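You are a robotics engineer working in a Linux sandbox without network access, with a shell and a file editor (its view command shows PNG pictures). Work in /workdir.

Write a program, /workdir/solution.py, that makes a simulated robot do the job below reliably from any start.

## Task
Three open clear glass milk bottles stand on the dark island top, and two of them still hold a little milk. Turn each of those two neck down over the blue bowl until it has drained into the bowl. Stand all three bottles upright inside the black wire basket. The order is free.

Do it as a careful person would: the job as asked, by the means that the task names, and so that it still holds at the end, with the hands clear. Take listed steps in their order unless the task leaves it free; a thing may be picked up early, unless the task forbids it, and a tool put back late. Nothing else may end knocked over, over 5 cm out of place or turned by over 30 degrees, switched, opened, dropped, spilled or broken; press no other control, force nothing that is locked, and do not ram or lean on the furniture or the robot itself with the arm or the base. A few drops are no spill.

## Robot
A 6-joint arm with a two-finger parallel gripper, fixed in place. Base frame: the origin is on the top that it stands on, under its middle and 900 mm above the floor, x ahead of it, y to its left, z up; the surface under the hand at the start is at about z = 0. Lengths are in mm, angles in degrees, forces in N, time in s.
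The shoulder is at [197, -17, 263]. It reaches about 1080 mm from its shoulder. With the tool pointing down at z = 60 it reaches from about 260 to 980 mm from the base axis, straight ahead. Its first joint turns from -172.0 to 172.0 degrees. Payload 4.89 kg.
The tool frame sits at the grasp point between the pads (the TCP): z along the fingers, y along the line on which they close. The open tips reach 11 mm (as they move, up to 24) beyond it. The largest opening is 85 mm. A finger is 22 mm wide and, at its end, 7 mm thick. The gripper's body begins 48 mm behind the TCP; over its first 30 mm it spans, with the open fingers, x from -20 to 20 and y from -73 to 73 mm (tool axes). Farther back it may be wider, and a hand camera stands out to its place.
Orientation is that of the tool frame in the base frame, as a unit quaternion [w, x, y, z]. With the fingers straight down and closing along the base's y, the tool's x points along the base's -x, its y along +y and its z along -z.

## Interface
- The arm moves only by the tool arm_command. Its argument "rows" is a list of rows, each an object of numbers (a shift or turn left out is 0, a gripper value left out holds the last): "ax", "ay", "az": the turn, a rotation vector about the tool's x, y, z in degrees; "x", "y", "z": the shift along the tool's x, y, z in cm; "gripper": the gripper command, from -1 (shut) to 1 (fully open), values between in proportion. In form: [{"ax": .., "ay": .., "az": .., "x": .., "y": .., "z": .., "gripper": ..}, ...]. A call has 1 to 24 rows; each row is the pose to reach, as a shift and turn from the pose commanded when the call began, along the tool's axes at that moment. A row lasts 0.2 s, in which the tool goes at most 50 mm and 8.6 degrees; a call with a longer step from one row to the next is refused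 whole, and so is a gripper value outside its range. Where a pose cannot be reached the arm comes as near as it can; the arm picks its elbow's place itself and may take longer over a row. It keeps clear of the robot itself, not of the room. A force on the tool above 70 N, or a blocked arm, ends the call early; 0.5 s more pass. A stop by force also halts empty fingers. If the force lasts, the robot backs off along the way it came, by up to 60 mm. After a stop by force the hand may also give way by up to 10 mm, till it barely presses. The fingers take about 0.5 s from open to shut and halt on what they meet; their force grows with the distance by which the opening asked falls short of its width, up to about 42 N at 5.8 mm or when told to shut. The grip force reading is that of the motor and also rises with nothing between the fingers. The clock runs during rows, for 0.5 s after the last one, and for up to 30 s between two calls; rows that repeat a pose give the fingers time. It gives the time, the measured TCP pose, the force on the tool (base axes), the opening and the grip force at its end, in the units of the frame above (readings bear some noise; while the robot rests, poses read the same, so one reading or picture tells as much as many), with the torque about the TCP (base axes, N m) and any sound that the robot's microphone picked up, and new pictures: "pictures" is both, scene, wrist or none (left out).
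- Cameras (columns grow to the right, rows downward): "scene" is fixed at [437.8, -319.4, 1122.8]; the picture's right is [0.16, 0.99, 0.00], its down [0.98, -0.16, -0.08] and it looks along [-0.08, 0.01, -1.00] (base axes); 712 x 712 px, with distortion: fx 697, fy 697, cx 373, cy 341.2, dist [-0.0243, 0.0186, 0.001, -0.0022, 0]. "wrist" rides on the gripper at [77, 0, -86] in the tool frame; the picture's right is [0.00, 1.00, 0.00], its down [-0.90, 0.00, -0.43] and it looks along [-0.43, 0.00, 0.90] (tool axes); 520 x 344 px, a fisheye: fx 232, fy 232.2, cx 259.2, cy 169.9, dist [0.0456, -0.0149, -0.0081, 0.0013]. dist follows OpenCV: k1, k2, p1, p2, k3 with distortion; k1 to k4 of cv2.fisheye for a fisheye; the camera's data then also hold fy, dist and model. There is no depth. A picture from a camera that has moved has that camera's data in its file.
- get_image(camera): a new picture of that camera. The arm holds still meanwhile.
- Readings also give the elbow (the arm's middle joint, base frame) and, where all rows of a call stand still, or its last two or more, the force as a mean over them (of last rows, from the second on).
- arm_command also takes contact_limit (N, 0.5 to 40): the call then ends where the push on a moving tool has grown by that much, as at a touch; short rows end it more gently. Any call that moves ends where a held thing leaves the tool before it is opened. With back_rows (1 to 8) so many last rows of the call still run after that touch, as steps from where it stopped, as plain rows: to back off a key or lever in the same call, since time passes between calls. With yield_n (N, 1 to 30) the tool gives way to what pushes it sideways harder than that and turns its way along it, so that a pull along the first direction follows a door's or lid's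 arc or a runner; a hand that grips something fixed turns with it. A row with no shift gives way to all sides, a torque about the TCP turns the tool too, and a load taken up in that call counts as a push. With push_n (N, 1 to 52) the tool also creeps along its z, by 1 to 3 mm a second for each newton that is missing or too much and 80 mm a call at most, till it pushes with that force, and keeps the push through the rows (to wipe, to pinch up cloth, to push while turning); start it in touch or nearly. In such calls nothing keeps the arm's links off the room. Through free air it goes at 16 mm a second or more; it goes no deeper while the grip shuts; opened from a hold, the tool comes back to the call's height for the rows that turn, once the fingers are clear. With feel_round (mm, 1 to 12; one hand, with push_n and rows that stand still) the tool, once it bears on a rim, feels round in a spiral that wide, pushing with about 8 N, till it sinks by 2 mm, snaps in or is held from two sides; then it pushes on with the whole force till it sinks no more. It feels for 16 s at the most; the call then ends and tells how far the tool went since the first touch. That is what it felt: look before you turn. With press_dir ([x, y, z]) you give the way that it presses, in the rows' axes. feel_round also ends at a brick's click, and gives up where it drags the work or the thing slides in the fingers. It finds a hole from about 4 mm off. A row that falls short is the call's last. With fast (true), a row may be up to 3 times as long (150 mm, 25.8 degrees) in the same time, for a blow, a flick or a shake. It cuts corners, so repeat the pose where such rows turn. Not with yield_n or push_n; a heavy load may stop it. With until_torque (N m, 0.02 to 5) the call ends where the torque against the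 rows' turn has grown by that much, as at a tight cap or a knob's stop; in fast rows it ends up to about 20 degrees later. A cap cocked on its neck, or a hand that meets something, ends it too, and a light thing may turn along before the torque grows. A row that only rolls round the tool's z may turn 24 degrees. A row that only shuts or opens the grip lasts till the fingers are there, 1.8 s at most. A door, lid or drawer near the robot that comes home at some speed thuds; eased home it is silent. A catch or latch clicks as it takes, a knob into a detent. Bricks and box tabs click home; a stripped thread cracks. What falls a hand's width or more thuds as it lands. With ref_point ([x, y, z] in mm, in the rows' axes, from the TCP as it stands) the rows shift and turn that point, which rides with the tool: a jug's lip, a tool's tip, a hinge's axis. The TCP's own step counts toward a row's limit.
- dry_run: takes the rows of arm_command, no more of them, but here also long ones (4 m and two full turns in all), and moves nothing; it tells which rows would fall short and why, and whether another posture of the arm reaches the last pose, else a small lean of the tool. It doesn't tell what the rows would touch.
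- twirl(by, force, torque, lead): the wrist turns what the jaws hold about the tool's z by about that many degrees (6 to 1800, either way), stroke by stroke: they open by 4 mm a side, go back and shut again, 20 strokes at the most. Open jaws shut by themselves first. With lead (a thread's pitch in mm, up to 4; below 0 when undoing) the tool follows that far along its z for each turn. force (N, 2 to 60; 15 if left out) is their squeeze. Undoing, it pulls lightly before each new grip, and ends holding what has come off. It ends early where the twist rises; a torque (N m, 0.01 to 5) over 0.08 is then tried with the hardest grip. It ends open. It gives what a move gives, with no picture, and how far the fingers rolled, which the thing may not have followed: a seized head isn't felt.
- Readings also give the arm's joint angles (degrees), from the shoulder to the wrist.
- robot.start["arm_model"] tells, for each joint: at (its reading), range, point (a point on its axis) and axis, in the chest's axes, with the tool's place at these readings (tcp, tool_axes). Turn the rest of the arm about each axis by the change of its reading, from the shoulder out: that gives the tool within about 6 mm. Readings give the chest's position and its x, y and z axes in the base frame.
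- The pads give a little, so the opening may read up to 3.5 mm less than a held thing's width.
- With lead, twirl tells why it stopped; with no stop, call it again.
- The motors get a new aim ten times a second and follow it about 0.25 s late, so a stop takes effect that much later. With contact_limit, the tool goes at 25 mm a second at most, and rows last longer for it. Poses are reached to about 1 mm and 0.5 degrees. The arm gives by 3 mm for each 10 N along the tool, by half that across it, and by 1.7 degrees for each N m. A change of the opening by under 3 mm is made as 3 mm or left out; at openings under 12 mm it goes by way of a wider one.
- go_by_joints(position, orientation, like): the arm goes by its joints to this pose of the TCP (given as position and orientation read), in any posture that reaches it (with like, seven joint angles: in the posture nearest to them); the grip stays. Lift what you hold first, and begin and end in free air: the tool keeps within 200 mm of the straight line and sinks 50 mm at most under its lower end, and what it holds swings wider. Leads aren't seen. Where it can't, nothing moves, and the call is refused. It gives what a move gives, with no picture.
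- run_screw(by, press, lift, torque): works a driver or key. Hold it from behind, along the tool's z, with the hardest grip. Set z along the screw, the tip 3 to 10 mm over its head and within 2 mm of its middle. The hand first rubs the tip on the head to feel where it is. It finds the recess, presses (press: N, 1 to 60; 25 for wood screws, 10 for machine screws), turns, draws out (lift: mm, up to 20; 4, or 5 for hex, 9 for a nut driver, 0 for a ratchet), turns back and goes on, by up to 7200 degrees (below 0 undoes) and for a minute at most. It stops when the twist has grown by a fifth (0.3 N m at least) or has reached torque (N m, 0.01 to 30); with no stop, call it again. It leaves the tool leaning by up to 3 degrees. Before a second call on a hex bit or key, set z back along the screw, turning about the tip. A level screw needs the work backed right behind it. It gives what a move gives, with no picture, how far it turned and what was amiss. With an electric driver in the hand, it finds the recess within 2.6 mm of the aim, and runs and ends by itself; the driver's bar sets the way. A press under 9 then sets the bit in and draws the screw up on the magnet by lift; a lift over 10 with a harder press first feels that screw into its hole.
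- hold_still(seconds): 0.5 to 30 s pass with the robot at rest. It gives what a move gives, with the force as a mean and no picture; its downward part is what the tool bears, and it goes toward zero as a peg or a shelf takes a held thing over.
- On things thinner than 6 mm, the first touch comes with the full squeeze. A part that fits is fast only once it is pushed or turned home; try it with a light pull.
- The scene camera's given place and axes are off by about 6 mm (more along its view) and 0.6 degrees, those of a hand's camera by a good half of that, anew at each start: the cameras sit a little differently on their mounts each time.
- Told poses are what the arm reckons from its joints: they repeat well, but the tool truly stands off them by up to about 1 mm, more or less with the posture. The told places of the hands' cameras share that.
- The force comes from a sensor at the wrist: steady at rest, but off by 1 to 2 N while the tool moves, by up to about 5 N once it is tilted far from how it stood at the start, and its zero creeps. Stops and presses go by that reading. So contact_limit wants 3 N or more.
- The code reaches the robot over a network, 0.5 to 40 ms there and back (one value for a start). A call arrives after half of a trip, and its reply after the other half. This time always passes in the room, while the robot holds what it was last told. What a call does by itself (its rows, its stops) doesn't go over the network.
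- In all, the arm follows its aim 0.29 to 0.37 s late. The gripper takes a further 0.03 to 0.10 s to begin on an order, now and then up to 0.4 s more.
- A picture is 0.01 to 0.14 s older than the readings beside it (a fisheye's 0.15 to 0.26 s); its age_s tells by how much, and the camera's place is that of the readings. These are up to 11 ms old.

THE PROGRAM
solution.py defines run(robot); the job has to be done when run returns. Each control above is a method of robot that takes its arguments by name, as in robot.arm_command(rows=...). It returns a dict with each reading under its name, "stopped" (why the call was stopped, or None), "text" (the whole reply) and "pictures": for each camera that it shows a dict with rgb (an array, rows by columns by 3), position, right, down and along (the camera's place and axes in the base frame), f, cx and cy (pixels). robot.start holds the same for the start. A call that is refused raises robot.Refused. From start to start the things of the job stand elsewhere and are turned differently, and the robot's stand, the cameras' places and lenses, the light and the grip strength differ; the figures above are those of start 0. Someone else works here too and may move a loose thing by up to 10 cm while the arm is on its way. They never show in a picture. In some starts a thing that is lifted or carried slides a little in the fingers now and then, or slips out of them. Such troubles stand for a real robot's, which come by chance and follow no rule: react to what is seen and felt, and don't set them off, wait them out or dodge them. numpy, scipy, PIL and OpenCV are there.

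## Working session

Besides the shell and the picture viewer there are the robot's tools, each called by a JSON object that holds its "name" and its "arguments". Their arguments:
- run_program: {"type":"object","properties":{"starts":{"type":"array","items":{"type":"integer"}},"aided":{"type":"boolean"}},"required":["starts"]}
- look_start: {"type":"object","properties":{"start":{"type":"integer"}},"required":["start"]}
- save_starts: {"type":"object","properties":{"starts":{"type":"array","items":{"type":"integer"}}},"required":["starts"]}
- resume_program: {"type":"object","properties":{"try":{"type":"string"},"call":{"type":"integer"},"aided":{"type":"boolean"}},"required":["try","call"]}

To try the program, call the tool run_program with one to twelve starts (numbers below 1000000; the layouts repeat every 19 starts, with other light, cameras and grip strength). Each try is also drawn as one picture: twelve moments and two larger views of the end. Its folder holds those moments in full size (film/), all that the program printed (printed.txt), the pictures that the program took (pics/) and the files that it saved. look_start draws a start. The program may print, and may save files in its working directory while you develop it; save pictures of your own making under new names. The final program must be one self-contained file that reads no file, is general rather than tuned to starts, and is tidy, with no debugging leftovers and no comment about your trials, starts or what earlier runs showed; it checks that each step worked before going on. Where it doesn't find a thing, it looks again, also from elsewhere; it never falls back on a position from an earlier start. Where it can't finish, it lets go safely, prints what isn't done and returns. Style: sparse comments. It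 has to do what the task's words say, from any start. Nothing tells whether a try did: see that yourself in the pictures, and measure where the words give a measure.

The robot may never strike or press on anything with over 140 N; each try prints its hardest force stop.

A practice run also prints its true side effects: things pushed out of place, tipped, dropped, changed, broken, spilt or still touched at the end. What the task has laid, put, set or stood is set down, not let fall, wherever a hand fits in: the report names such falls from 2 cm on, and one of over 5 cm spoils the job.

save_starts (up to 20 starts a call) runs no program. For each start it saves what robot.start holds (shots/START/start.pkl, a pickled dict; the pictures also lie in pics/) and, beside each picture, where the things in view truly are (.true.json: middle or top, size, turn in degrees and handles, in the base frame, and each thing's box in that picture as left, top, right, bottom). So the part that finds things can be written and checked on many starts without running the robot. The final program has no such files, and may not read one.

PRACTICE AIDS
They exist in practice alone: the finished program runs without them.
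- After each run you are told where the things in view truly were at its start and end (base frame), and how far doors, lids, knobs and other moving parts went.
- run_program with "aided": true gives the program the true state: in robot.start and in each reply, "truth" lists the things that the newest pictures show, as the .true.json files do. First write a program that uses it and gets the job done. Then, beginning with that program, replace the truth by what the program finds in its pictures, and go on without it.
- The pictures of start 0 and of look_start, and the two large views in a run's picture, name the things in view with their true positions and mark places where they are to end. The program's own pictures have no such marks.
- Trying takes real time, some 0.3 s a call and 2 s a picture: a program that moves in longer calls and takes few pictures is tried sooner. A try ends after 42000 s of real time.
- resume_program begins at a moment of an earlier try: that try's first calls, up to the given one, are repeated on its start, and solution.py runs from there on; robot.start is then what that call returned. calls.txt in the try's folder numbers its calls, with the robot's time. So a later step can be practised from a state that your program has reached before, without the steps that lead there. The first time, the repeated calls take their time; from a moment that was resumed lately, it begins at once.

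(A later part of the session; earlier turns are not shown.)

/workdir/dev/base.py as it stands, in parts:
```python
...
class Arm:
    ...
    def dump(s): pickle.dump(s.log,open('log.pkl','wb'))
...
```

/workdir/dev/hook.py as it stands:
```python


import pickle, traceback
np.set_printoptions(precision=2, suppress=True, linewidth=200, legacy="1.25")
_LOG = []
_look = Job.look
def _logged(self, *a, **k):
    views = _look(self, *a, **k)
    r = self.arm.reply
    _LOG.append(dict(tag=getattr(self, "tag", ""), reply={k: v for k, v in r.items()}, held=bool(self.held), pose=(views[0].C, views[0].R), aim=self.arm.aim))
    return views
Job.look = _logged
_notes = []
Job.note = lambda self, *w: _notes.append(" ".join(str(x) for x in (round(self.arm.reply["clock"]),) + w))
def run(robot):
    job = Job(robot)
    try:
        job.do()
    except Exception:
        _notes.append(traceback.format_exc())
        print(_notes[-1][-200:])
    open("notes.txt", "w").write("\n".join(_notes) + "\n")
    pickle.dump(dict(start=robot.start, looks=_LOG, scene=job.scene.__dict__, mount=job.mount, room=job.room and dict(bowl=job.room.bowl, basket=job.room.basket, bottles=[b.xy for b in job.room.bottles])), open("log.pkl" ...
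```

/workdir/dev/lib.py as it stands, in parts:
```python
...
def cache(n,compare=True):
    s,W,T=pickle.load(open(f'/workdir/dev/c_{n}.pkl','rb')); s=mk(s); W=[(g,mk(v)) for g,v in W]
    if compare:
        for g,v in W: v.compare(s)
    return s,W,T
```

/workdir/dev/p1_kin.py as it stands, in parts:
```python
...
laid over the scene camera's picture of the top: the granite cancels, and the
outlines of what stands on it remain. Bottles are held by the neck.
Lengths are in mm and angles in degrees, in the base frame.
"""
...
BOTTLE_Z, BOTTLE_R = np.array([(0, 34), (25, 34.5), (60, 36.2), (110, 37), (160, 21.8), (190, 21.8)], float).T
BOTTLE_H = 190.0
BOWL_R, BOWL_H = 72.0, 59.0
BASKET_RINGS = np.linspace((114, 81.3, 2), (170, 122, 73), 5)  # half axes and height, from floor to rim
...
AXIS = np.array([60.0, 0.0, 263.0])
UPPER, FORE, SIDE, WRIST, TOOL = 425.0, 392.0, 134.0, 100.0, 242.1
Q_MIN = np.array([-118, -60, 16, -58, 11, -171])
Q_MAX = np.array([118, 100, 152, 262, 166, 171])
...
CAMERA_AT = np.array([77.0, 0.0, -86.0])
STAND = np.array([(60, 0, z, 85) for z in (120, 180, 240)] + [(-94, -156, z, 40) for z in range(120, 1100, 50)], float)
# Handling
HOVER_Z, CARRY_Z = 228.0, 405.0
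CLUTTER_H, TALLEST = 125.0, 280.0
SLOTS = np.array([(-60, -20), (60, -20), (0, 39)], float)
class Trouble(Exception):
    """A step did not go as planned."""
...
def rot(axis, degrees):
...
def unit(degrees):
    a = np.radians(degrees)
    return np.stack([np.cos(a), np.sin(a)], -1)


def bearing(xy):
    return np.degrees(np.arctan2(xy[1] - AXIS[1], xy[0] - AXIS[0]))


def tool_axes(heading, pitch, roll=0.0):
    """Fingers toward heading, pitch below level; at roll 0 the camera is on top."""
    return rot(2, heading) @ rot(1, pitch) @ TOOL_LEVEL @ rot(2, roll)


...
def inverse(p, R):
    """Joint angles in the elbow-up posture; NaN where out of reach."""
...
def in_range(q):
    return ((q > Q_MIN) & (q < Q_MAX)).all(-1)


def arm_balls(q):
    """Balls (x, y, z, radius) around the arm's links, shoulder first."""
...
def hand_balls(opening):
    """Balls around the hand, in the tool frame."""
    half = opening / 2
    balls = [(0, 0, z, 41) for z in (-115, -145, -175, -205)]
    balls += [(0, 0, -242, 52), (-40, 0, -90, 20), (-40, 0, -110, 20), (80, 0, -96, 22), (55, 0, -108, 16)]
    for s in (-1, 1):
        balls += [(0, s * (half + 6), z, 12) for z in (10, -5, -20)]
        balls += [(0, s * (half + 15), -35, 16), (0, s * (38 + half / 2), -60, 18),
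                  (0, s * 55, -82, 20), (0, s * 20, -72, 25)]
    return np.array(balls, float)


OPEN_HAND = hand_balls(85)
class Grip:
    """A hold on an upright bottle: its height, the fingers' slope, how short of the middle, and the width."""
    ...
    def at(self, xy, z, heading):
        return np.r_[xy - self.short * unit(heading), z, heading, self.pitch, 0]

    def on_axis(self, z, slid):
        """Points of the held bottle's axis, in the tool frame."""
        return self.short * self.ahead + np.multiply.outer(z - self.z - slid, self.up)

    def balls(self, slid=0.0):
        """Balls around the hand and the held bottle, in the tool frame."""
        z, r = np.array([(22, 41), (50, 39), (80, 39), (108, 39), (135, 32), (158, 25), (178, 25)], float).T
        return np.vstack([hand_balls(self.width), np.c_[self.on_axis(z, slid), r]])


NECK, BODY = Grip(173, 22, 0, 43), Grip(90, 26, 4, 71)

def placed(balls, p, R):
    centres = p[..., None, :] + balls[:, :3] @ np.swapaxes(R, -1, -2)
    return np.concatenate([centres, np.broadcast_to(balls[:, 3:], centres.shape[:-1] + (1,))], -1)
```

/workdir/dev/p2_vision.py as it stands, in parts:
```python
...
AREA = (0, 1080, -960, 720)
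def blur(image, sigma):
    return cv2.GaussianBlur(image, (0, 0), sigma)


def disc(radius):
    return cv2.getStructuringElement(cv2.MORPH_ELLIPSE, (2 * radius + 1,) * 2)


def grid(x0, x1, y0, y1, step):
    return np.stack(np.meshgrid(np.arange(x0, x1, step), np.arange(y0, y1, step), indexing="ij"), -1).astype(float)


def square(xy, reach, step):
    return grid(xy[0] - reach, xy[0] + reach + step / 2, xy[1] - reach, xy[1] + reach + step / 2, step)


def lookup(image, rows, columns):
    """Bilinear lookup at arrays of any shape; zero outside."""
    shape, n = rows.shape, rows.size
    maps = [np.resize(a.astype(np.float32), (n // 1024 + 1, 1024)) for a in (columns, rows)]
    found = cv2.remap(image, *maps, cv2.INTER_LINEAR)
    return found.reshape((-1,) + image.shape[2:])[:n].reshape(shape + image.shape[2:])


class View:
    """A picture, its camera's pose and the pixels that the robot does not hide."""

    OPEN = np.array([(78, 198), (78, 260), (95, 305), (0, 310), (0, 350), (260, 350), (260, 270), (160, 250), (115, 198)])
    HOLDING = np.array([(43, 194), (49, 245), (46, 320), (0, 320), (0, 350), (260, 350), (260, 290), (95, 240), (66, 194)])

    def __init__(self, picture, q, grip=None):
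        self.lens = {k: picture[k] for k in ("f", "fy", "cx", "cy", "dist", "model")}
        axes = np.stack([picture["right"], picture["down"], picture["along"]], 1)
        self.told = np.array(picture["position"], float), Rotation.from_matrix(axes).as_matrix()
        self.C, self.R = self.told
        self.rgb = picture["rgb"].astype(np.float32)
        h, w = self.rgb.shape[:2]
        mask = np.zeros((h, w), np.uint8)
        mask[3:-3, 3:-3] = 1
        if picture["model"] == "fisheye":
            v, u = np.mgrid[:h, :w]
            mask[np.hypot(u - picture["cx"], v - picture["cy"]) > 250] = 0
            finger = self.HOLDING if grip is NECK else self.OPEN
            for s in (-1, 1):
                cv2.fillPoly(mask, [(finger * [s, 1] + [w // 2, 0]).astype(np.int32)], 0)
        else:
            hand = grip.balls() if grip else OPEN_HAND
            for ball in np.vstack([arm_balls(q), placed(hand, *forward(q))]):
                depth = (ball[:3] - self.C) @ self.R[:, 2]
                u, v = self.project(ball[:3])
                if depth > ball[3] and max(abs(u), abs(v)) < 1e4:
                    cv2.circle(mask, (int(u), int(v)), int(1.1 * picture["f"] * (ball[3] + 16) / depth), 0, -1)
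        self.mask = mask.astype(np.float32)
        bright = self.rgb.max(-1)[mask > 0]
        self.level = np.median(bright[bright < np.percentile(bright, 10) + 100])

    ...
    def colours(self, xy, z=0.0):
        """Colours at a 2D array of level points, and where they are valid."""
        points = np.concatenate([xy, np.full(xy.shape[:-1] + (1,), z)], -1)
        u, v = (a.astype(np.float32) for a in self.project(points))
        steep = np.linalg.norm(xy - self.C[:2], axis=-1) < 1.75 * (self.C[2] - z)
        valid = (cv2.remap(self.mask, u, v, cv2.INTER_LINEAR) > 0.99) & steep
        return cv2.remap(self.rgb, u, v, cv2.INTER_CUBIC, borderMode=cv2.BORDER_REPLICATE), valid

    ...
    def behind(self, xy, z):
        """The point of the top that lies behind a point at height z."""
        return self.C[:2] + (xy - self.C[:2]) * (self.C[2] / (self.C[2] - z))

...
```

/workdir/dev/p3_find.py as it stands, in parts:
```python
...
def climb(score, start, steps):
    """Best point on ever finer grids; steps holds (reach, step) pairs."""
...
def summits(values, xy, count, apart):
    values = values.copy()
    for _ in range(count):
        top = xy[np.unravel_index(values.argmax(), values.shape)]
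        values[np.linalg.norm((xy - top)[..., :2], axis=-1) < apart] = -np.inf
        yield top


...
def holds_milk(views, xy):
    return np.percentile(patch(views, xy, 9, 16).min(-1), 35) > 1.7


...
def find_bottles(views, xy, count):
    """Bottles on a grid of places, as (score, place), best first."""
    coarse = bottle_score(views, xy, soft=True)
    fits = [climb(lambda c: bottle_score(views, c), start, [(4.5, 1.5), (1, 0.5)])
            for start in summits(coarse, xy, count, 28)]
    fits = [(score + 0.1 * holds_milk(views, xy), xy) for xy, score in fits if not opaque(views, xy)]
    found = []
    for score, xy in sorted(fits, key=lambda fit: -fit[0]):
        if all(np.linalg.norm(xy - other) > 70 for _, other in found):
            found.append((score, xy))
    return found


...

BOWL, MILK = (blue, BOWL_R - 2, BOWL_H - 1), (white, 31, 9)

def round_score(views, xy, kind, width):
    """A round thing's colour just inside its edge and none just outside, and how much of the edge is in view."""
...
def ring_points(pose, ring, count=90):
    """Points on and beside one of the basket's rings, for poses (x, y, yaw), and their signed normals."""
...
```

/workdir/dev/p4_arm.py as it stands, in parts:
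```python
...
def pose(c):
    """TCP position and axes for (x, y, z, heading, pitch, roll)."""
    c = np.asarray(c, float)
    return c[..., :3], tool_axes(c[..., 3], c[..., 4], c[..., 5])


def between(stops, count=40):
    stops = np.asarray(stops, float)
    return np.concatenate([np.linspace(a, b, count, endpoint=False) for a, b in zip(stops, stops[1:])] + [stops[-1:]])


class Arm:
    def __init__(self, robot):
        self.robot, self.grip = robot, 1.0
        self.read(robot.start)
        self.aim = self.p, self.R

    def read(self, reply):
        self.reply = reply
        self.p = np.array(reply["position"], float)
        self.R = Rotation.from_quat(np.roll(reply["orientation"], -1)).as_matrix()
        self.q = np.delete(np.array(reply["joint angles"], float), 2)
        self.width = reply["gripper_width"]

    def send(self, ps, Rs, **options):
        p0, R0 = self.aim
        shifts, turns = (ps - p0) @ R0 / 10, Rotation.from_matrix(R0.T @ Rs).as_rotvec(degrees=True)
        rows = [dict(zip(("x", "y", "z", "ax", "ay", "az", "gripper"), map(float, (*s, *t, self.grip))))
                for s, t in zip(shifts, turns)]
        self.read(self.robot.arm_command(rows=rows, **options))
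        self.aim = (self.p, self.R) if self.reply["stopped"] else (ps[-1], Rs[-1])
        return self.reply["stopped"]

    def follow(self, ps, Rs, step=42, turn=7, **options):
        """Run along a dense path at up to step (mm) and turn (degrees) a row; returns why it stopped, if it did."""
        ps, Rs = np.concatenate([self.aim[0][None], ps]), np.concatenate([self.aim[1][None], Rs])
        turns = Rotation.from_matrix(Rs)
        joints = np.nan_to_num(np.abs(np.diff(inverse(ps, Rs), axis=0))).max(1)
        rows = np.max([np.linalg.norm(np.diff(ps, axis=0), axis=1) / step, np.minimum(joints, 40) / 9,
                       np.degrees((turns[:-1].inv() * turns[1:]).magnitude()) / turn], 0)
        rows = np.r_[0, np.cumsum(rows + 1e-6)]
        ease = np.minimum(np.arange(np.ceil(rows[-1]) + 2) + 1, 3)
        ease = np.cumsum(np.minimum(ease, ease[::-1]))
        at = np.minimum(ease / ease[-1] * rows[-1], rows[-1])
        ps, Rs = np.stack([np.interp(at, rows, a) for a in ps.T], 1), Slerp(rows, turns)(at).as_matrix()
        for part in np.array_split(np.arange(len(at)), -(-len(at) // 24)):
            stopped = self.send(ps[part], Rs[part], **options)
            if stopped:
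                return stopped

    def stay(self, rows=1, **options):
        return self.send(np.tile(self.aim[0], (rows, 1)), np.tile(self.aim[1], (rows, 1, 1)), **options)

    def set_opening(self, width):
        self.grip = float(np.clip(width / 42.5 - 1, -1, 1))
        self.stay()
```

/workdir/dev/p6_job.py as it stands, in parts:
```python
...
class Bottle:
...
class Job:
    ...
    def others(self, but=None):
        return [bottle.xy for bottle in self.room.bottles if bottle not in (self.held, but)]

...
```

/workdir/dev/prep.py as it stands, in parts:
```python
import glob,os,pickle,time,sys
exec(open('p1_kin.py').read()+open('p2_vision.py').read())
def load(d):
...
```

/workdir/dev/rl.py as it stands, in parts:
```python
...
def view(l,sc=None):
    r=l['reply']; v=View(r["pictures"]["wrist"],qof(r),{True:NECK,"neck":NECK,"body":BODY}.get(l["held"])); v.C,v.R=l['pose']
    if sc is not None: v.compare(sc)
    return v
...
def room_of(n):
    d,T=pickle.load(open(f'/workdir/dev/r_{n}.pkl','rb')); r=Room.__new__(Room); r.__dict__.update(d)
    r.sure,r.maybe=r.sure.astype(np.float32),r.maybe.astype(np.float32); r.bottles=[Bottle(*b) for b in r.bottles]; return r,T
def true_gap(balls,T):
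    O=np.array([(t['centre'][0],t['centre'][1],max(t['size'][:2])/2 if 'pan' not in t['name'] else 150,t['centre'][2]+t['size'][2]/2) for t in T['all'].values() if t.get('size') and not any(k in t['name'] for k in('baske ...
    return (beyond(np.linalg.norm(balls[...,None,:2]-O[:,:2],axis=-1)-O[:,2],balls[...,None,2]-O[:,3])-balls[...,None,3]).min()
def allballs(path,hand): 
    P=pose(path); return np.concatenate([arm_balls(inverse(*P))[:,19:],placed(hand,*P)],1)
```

```bash
cd /workdir/dev; mkdir -p v1; cp p[0-9]_*.py hook.py v1/; python - <<'E'
s=open('p1_kin.py').read()
s=s.replace("HOVER_Z, CARRY_Z = 228.0, 405.0\n","HOVER_Z, TRAVEL_Z, LIFT = 228.0, 340.0, 232.0\n")
s=s.replace("Grip(90, 26, 4, 71)","Grip(87, 26, 4, 71)")
s=s.replace("Q_MIN = np.array([-118,","Q_MIN = np.array([-112,")
s=s.replace('''    balls = [(0, 0, z, 41) for z in (-115, -145, -175, -205)]
    balls += [(0, 0, -242, 52), (-40, 0, -90, 20), (-40, 0, -110, 20), (80, 0, -96, 22), (55, 0, -108, 16)]
''','''    balls = [(0, 0, z, 41) for z in (-115, -145, -175, -205)]
    balls += [(0, 0, -242, 52), (80, 0, -96, 22), (55, 0, -108, 16), (-40, 0, -90, 20), (-40, 0, -110, 20)]
''').replace('"""Balls around the hand, in the tool frame."""','"""Balls around the hand, in the tool frame: five for the wrist, two for the camera, then the rest."""')
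s=s.replace('''outlines of what stands on it remain. Bottles are held by the neck.
''','''outlines of what stands on it remain. A bottle is poured by its body, where its
weight can't twist it, then set down and taken to the basket by its neck.
''')
open('p1_kin.py','w').write(s)

s=open('p2_vision.py').read()
s=s.replace("finger = self.HOLDING if grip is NECK else self.OPEN","finger = self.OPEN + (self.NARROW - self.OPEN) * ((85 - grip.width) / 42 if grip else 0)")
s=s.replace("    HOLDING = np.array","    NARROW = np.array")
open('p2_vision.py','w').write(s)

s=open('p3_find.py').read()
s=s.replace("(white, 31, 9)","(white, 35, 16)")
s=s.replace("score + 0.1 * holds_milk(views, xy)","score + 0.15 * round_score(views, xy[None], MILK, 4)[0][0]")
open('p3_find.py','w').write(s)

s=open('p4_arm.py').read()
a=s.index("        self.read(self.robot.arm_command"); b=s.index("    def follow")
s=s[:a]+'''        try:
            self.read(self.robot.arm_command(rows=rows, **options))
        except self.robot.Refused as refusal:
            return f"refused: {refusal}"
        stopped = self.reply["stopped"] or ("out of reach" if "out of reach" in self.reply["text"] else None)
        self.aim = (self.p, self.R) if stopped else (ps[-1], Rs[-1])
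        return stopped

'''+s[b:]
a=s.index("    def stay")
s=s[:a]+'''    def stay(self, rows=1, **options):
        self.send(np.tile(self.aim[0], (rows, 1)), np.tile(self.aim[1], (rows, 1, 1)), **options)
        self.aim = self.p, self.R

    def set_opening(self, width):
        self.grip = float(np.clip(width / 42.5 - 1, -1, 1))
        self.stay()


'''
s=s.replace("self.grip","self.opening")
open('p4_arm.py','w').write(s)
E
cat > p5_plan.py <<'E'
# ------------------------------------------------------------------- planning

def beyond(sideways, above):
    """Distance from an upright solid, given the distances from its side and its top."""
    return np.where((sideways > 0) & (above > 0), np.hypot(sideways, above), np.maximum(sideways, above))


class Room:
    """Where the things stand, and the space that the pictures show to be free."""

    CELL = 8

    def __init__(self, scene, views, bottles, bowl, basket):
        self.bottles, self.bowl, self.basket = bottles, bowl, basket
        xy, levels = grid(*AREA, self.CELL), np.arange(self.CELL / 2, 400, self.CELL)
        free = np.stack([sum(view.at(view.bare, eye.behind(xy, z)) for view in views for eye in (view, scene))
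                         for z in levels[levels < TALLEST + 20]], -1) > 0.9
        low = np.count_nonzero(levels < CLUTTER_H)
        sure = np.where(free[..., :low], 0, levels[:low] + self.CELL / 2).max(-1)
        maybe = sure + (sure >= CLUTTER_H) * self.CELL * np.cumprod(~free[..., low:], -1).sum(-1)
        off = np.min([np.linalg.norm(xy - bowl, axis=-1) - BOWL_R, self.off_basket(xy)]
                     + [np.linalg.norm(xy - bottle.xy, axis=-1) - 40 for bottle in bottles], 0)

        def clutter(height):
            height = np.float32(height * (off > 12))
            return np.where(off < 45, cv2.morphologyEx(height, cv2.MORPH_OPEN, disc(2)), height)

        self.sure, self.maybe = (
            np.minimum(self.CELL * (distance_transform_edt(levels > clutter(height)[..., None]) - 0.5), levels)
            for height in (sure, maybe))
        dark = blur(scene.colours(xy)[0].max(-1), 1) < 1.6 * scene.level
        self.granite = self.CELL * distance_transform_edt((clutter(sure) < 20) & (dark | (off < 20)))

    def in_basket_frame(self, xy):
        return (xy - self.basket[:2]) @ rot(2, self.basket[2])[:2, :2]

    def off_basket(self, xy):
        return (np.linalg.norm(self.in_basket_frame(xy) / (195, 125), axis=-1) - 1) * 125

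    def waiting(self):
        return [bottle for bottle in self.bottles if self.off_basket(bottle.xy) > -20]

    def distance(self, field, balls):
        cells = (balls[..., :3] - (AREA[0], AREA[2], self.CELL / 2)) / self.CELL
        found = map_coordinates(field, np.moveaxis(cells, -1, 0), order=1, mode="nearest")
        return found + np.maximum(balls[..., 2] - 400, 0) - balls[..., 3]

    def gap(self, balls, others):
        """The least distance of the balls from anything, with bottles standing at others."""
        xy, z = balls[..., :2], balls[..., 2]
        gaps = [beyond(np.linalg.norm(xy - self.bowl, axis=-1) - BOWL_R, z - BOWL_H), beyond(self.off_basket(xy), z - 106)]
        for other in others:
            gaps.append(beyond(np.linalg.norm(xy - other, axis=-1) - np.interp(z - 8, BOTTLE_Z, BOTTLE_R), z - BOTTLE_H - 3))
        return np.minimum(np.min(gaps, 0) - balls[..., 3], self.distance(self.sure, balls)).min(-1)


def apart(a, b):
    return (np.linalg.norm(a[:, :, None, :3] - b[:, None, :, :3], axis=-1) - a[:, :, None, 3] - b[:, None, :, 3]).min()


def heading_of(R):
    return np.degrees(np.arctan2(R[..., 1, 2], R[..., 0, 2]))


def path_cost(path, hand, room=None, others=()):
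    """How bad a dense path of poses is; infinite where the arm can't follow it freely."""
    q = inverse(*path)
    if not in_range(q).all() or np.abs(np.diff(q, axis=0)).max(initial=0) > 40:
        return np.inf
    # Beyond this heading a level hand would have to swing through the forearm.
    if room and ((heading_of(path[1]) - q[:, 0]) % 360 > 250).any():
        return np.inf
    arm, hand = arm_balls(q), placed(hand, *path)
    outer = np.concatenate([arm[:, 19:], hand], 1)
    own = min(apart(hand, arm[:, :19]), apart(hand[:, 7:], arm[:, 19:35]), apart(hand[:, 5:7], arm[:, 19:35]) + 16,
              apart(outer, STAND[None]), apart(arm[:, 6:19], STAND[None, 3:]), apart(arm[:, 30:], arm[:, :12]))
    if room:
        gap, unseen = room.gap(outer, others).min(), np.maximum(10 - room.distance(room.maybe, outer), 0).sum(-1).max()
    else:
        gap, unseen = (outer[..., 2] - outer[..., 3]).min() - TALLEST, 0
    strain = np.maximum(20 - np.minimum(q - Q_MIN, Q_MAX - q), 0).max(0).sum() + 2 * max(35 - own, 0)
    return 2 * max(25 - gap, 0) + 0.08 * unseen + 0.5 * strain if gap > 4 and own > 23 else np.inf


def best_of(options):
    return min(options, key=lambda option: option[0], default=(np.inf, None))


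def cheapest(options, what):
    cost, choice = best_of(options)
    if not np.isfinite(cost):
        raise Trouble(f"there is no free way {what}")
    return choice


def reach(room, grip, xy, others):
    """The cost and the best heading for taking or leaving a bottle at xy from above."""
    heights = np.linspace(grip.z, max(grip.z + LIFT, TRAVEL_Z), 9)
    return best_of((path_cost(pose([grip.at(xy, z, heading) for z in heights]), OPEN_HAND, room, others)
                    + 0.03 * abs(turn - 150), heading)
                   for turn in range(16, 280, 8) for heading in [bearing(xy) + turn])


def free_spot(room, grip, near, others):
    """A place on bare granite where both grips fit, and the heading for leaving a bottle there."""
    xy = np.vstack([near, square(near, 400, 16).reshape(-1, 2)])
    clear = np.minimum(lookup(np.float32(room.granite), *((xy - AREA[::2]) / room.CELL).T),
                       room.gap(np.c_[xy, np.full(len(xy), 58), np.zeros(len(xy))][:, None], others))
    merit = np.where(clear > 48, -np.linalg.norm(xy - near, axis=1), -np.inf)
    options = []
    for spot in summits(merit, xy, 24, 50):
        fits = {kind: reach(room, kind, spot, others) for kind in (NECK, BODY)}
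        options.append((fits[NECK][0] + fits[BODY][0] + 0.03 * np.linalg.norm(spot - near), (spot, fits[grip][1])))
        if options[-1][0] < 20:
            break
    return cheapest(options, "to set the bottle down")


def next_slot(room, others):
    """The place in the basket to fill next and the heading for it, so that the others can still be filled."""
    inside = [xy for xy in others if room.off_basket(xy) < -20]
    floor = ring_points(room.basket, BASKET_RINGS[0])[0][:90]

    def spare(xy, around):
        wall = np.linalg.norm(xy[:, None] - floor, axis=-1).min(1) - 35
        return np.min([wall] + [np.linalg.norm(xy - other, axis=1) - 77 for other in around], 0)

    options = []
    for side in (1, -1):
        slots = list(room.basket[:2] + SLOTS * side @ rot(2, room.basket[2])[:2, :2].T)
        for xy in inside:
            slots.pop(np.linalg.norm(slots - xy, axis=1).argmin())
        best = {}
        for order in itertools.permutations(range(len(slots))):
            steps = [(slot, frozenset(order[:i])) for i, slot in enumerate(order)]
            for slot, before in set(steps) - set(best):
                best[slot, before] = reach(room, NECK, slots[slot], others + [slots[i] for i in before])
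            xy, room_left = climb(lambda c: spare(c, inside + [slots[i] for i in order[1:]]), slots[order[0]], [(8, 1)])
            later = sum(min(best[step][0], 300) for step in steps[1:])
            if room_left > -2:
                options.append((best[steps[0]][0] + later - 10 * room_left, (xy, best[steps[0]][1])))
    return cheapest(options, "into the basket")


TILTS = np.arange(0, 146, 5.0)
BRINK, MIDFLOW, DRAINED = np.searchsorted(TILTS, (70, 95, 115))


def pours(room, others, slid):
    """Costs and paths for rolling the held bottle neck down with its mouth low over the bowl."""
    hand, heights = BODY.balls(slid), np.arange(92, 360, 4.0)
    options = []
    for turn, side, slope in itertools.product(range(20, 280, 10), (1, -1), (12, 22, 31)):
        pitch = np.interp(TILTS, (0, 60, 115, 145), (BODY.pitch, slope, slope, 6))
        (c0, s0), (c1, s1) = unit(BODY.pitch), unit(pitch).T
        roll = side * np.degrees(np.arccos(np.clip((unit(TILTS)[:, 0] - s0 * s1) / (c0 * c1), -1, 1)))
        c = np.stack(np.broadcast_arrays(0, 0, 0, bearing(room.bowl) + turn, pitch, roll), 1)
        R = pose(c)[1]
        c[:, :2] = room.bowl - 10 * (R @ BODY.up)[MIDFLOW, :2] - (R @ BODY.on_axis(BOTTLE_H, slid))[:, :2]
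        if not in_range(inverse(c[:DRAINED, :3] + (0, 0, 160), R[:DRAINED])).all():
            continue
        gaps = room.gap(placed(hand, c[:, None, :3] + heights[:, None] * (0, 0, 1), R[:, None]), others)
        z = np.where(gaps > 11, heights[0], heights + 4).max(1) + np.interp(TILTS, (0, 65), (25, 0))
        z[:MIDFLOW + 1] = np.maximum.accumulate(z[MIDFLOW::-1])[::-1]
        z[MIDFLOW:] = np.maximum.accumulate(z[MIDFLOW:])
        for short, rise in itertools.product((0, 2, 4), (0, 50)):
            path = (c + np.outer(z + np.interp(TILTS, (115, 140), (0, rise)), np.eye(6)[2]))[:len(c) - short]
            top = np.r_[path[0, :2], max(BODY.z + LIFT, path[0, 2]), path[0, 3:]]
            cost = path_cost(pose(np.vstack([between([top, path[0]], 3), path])), hand, room, others)
            options.append((cost + 2 * z[BRINK + 3:DRAINED - 1].mean() + 0.15 * path[-1, 2] + 12 * short, (top, path)))
    return options


def carry_paths(start, end):
    """Ways round the base that keep the bottle upright."""
    pitch = end[4]
    length = TOOL * np.cos(np.radians(pitch))

    def folded(c):
        swing = inverse(*pose(c))[0]
        return np.r_[swing, (c[:2] - AXIS[:2] - length * unit(c[3])) @ unit(swing), (c[3] - swing) % 360, c[2]]

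    a, b = folded(start), folded(end)
    for stops in [[a, b]] + [[a, np.r_[a[0], out, a[2:]], np.r_[b[0], out, b[2:]], b] for out in (560, 640, 480, 700)]:
        swing, out, turn, z = between(stops, 60).T
        xy = AXIS[:2] + out[:, None] * unit(swing) + SIDE * unit(swing + 90) + length * unit(swing + turn)
        yield pose(np.c_[xy, z, swing + turn, pitch + 0 * z, 0 * z])


def camera_pose(xy, z, heading, pitch):
    return np.r_[np.r_[xy, z] - tool_axes(heading, pitch) @ CAMERA_AT, heading, pitch, 0]


def look_poses(xy, wanted):
    """Poses that show a thing at xy from about the wanted headings."""
    poses = [camera_pose(xy - 170 * unit(heading), 420, heading, 45) for heading in range(0, 360, 10)]
    costs = np.array([path_cost(pose([c]), OPEN_HAND) for c in poses])
    chosen = []
    for heading in wanted:
        turned = np.abs((np.arange(0, 360, 10) - heading + 180) % 360 - 180)
        i = np.argmin(costs + turned)
        if np.isfinite(costs[i]):
            chosen.append(poses[i])
            costs[np.arange(i - 4, i + 5) % 36] = np.inf
    return chosen


E
cat > mkrooms.py <<'E'
from lib import *
for n in range(19,38):
    s,W,T=cache(n); V=[v for g,v in W if g=='survey']
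    bright = s.rgb.max(-1)[s.mask > 0]; s.level = np.median(bright[bright < np.percentile(bright, 10) + 100])
    B=[Bottle(xy,bool(holds_milk(V,xy))) for xy in T['bottles']]
    r=Room(s,V,B,T['bowl'],T['basket'])
    d=dict(r.__dict__); d['bottles']=[(b.xy,b.milk) for b in B]; d['sure']=r.sure.astype(np.float16); d['maybe']=r.maybe.astype(np.float16)
    pickle.dump((d,T),open(f'r_{n}.pkl','wb'))
E
python mkrooms.py
cat > t9.py <<'E'
from rl import *
def carry(room,grip,a,b,oth): return ''.join('y' if np.isfinite(path_cost(p,grip.balls(),room,oth)) else 'n' for p in carry_paths(a,b))
for n in (map(int,sys.argv[1:]) if len(sys.argv)>1 else range(19,38)):
    room,T=room_of(n); t0=time.time(); print(n,end=' ')
    O=lambda b:[o.xy for o in room.bottles if o is not b]
    try:
      for it in range(8):
        W=room.waiting()
        if not W: break
        for grip,milk,lim in ((NECK,False,np.inf),(BODY,True,45),(NECK,True,np.inf)):
            c,ch=best_of((c,(b,h)) for b in W if b.milk==milk for c,h in [reach(room,grip,b.xy,O(b))])
            if c<lim: break
        b,h=ch; oth=O(b); cur=grip.at(b.xy,grip.z+LIFT,h)
        print('|','B' if grip is BODY else 'N','%.0f/%.0f'%(c,true_gap(allballs([grip.at(b.xy,grip.z,h)],OPEN_HAND),T)),end=' ')
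        if grip is BODY:
            top,p=cheapest(pours(room,oth,0),'pour')
            print(carry(room,grip,cur,top,oth),'P s%.0f e%.0f z%.0f,%.0f,%.0f,%.0f/%.0f'%(p[15,4],TILTS[len(p)-1],p[BRINK,2],p[18,2],p[21,2],p[-1,2],true_gap(allballs(p,BODY.balls()),T)),end=' '); cur=top; b.milk=False
        if grip is BODY or b.milk:
            xy,h=free_spot(room,grip,b.xy,oth); print('A%.0f'%np.linalg.norm(xy-b.xy),end=' ')
        else: xy,h=next_slot(room,oth); print('S%.0f'%path_cost(pose([NECK.at(xy,NECK.z,h)]),OPEN_HAND,room,oth),end=' ')
        b.xy=xy; print(carry(room,grip,cur,grip.at(xy,grip.z+LIFT,h),oth),end=' ')
    except Trouble as e: print('TROUBLE',e,end='')
    print('t%.0f'%(time.time()-t0),flush=True)
E
python t9.py
```

```text
19 | N 4/89 S0 yyyyy | B 2/42 yyyyy P s31 e145 z172,172,176,266/46 A0 yyyyy | N 1/79 S5 yyyyy | B 0/53 yyyyy P s22 e145 z112,112,124,172/43 A0 yyyyy | N 0/115 S4 ynnny t8
20 | N 19/85 S1 yyyyy | B 0/71 yyyyy P s12 e145 z124,108,120,172/10 A0 yyyyy | N 0/86 S4 yyyyy | B 1/35 yyyyy P s12 e145 z124,108,120,172/10 A0 yyyyy | N 0/67 S11 yyyyy t8
21 | N 2/92 S0 yyyyy | B 0/84 yyyyy P s12 e145 z124,108,120,172/33 A0 yyyyy | N 0/138 S6 yyyyy | B 2/65 yyyyy P s12 e145 z124,108,120,172/33 A0 yyyyy | N 0/84 S10 nnnnn t7
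22 | N 5/68 S5 yyyyy | B 0/52 yyyyy P s12 e145 z124,112,120,172/29 A0 yyyyy | N 0/87 S5 yyyyy | B 0/63 yyyyy P s12 e145 z124,108,120,172/31 A0 yyyyy | N 0/124 S31 ynnny t7
23 | N 3/87 S0 yyyyy | B 2/57 yyyyy P s12 e145 z124,108,120,172/26 A0 yyyyy | N 0/75 S6 yyyyy | N 1/57 A58 yyyyy | B 1/35 yyyyy P s12 e145 z124,108,120,172/26 A0 yyyyy | N 1/76 S17 ynnnn t8
24 | N 0/83 S8 ynnny | B 2/39 yyyyy P s31 e145 z184,168,168,172/37 A0 yyyyy | N 1/70 S35 ynnnn | B 0/65 yyyyy P s12 e145 z124,108,120,172/20 A0 yyyyy | N 0/125 S20 ynnnn t8
25 | N 0/93 S1 yyyyy | B 2/60 yyyyy P s12 e145 z124,108,120,172/0 A0 yyyyy | N 0/128 S6 yyyyy | B 2/45 yyyyy P s12 e145 z124,108,120,172/0 A0 yyyyy | N 1/69 S25 ynnny t8
26 | N 2/82 S1 yyyyy | B 2/27 yyyyy P s31 e145 z180,152,144,172/1 A0 yyyyy | N 1/67 S6 yyyyy | B 1/75 yyyyy P s12 e145 z124,108,120,172/0 A0 yyyyy | N 0/114 S25 ynyny t9
27 | N 40/46 S0 yyyyy | B 1/57 yyyyy P s31 e145 z112,112,124,222/-1 A0 yyyyy | N 0/91 S5 yyyyy | B 3/45 yyyyy P s12 e145 z124,108,120,172/3 A0 yyyyy | N 1/87 S0 yyyyy t8
28 | N 5/71 S8 ynnny | B 1/45 yyyyy P s31 e145 z152,136,136,266/3 A0 yyyyy | N 0/78 S31 ynnnn | B 7/33 yyyyy P s12 e145 z124,108,120,172/3 A0 yyyyy | N 2/58 TROUBLE there is no free way into the baskett8
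29 | N 2/90 S1 yyyyy | B 2/44 yyyyy P s12 e145 z124,108,120,172/0 A0 yyyyy | N 2/152 S43 yyyyy | B 3/31 yyyyy P s12 e145 z124,108,120,172/0 A0 yyyyy | N 1/61 S12 nnnnn t8
30 | N 2/85 S1 yyyyy | B 0/81 yyyyy P s12 e145 z124,108,120,172/3 A0 yyyyy | N 0/115 S5 yyyyy | B 2/68 yyyyy P s12 e145 z124,108,120,172/3 A0 yyyyy | N 0/75 S27 ynnny t8
31 | N 1/69 S2 yyyyy | B 2/69 yyyyy P s12 e145 z124,108,120,172/3 A0 yyyyy | N 1/170 S33 yyyyy | B 11/57 yyyyy P s12 e145 z124,108,120,172/3 A0 yyyyy | N 0/80 S13 ynnnn t8
32 | N 2/91 S2 yyyyy | B 0/99 yyyyy P s12 e145 z124,108,120,172/3 A0 yyyyy | N 0/149 S5 yyyyy | B 5/38 yyyyy P s12 e145 z124,108,120,172/3 A0 yyyyy | N 2/87 S29 ynnny t8
33 | N 17/68 S2 yyyyy | B 2/69 yyyyy P s22 e145 z112,112,124,196/49 A0 yyyyy | N 0/120 S48 yyyyy | B 0/98 yyyyy P s12 e145 z124,108,120,172/31 A0 yyyyy | N 0/118 S25 ynyny t9
34 | N 0/94 S2 yyyyy | B 1/50 yyyyy P s12 e145 z124,108,120,172/3 A0 yyyyy | N 0/92 S5 yyyyy | B 1/35 yyyyy P s12 e145 z124,108,120,172/3 A0 yyyyy | N 1/94 S25 ynnny t8
35 | N 7/62 S0 yyyyy | B 0/114 yyyyy P s12 e145 z124,108,120,172/32 A0 yyyyy | N 0/120 S0 yyyyy | B 2/38 yyyyy P s12 e145 z124,108,120,172/32 A0 yyyyy | N 2/81 S2 yyyyy t9
36 | N 2/81 S0 yyyyy | B 1/96 yyyyy P s22 e145 z112,112,132,172/13 A0 yyyyy | N 1/108 S6 yyyyy | B 1/46 yyyyy P s22 e145 z112,112,132,172/13 A0 yyyyy | N 1/83 S13 ynnnn t9
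37 | N 1/80 S0 yyyyy | B 0/128 yyyyy P s12 e145 z124,108,120,172/14 A0 yyyyy | N 0/132 S0 yyyyy | B 1/41 yyyyy P s12 e145 z124,108,120,172/14 A0 yyyyy | N 1/94 S11 yyyyy t8
```

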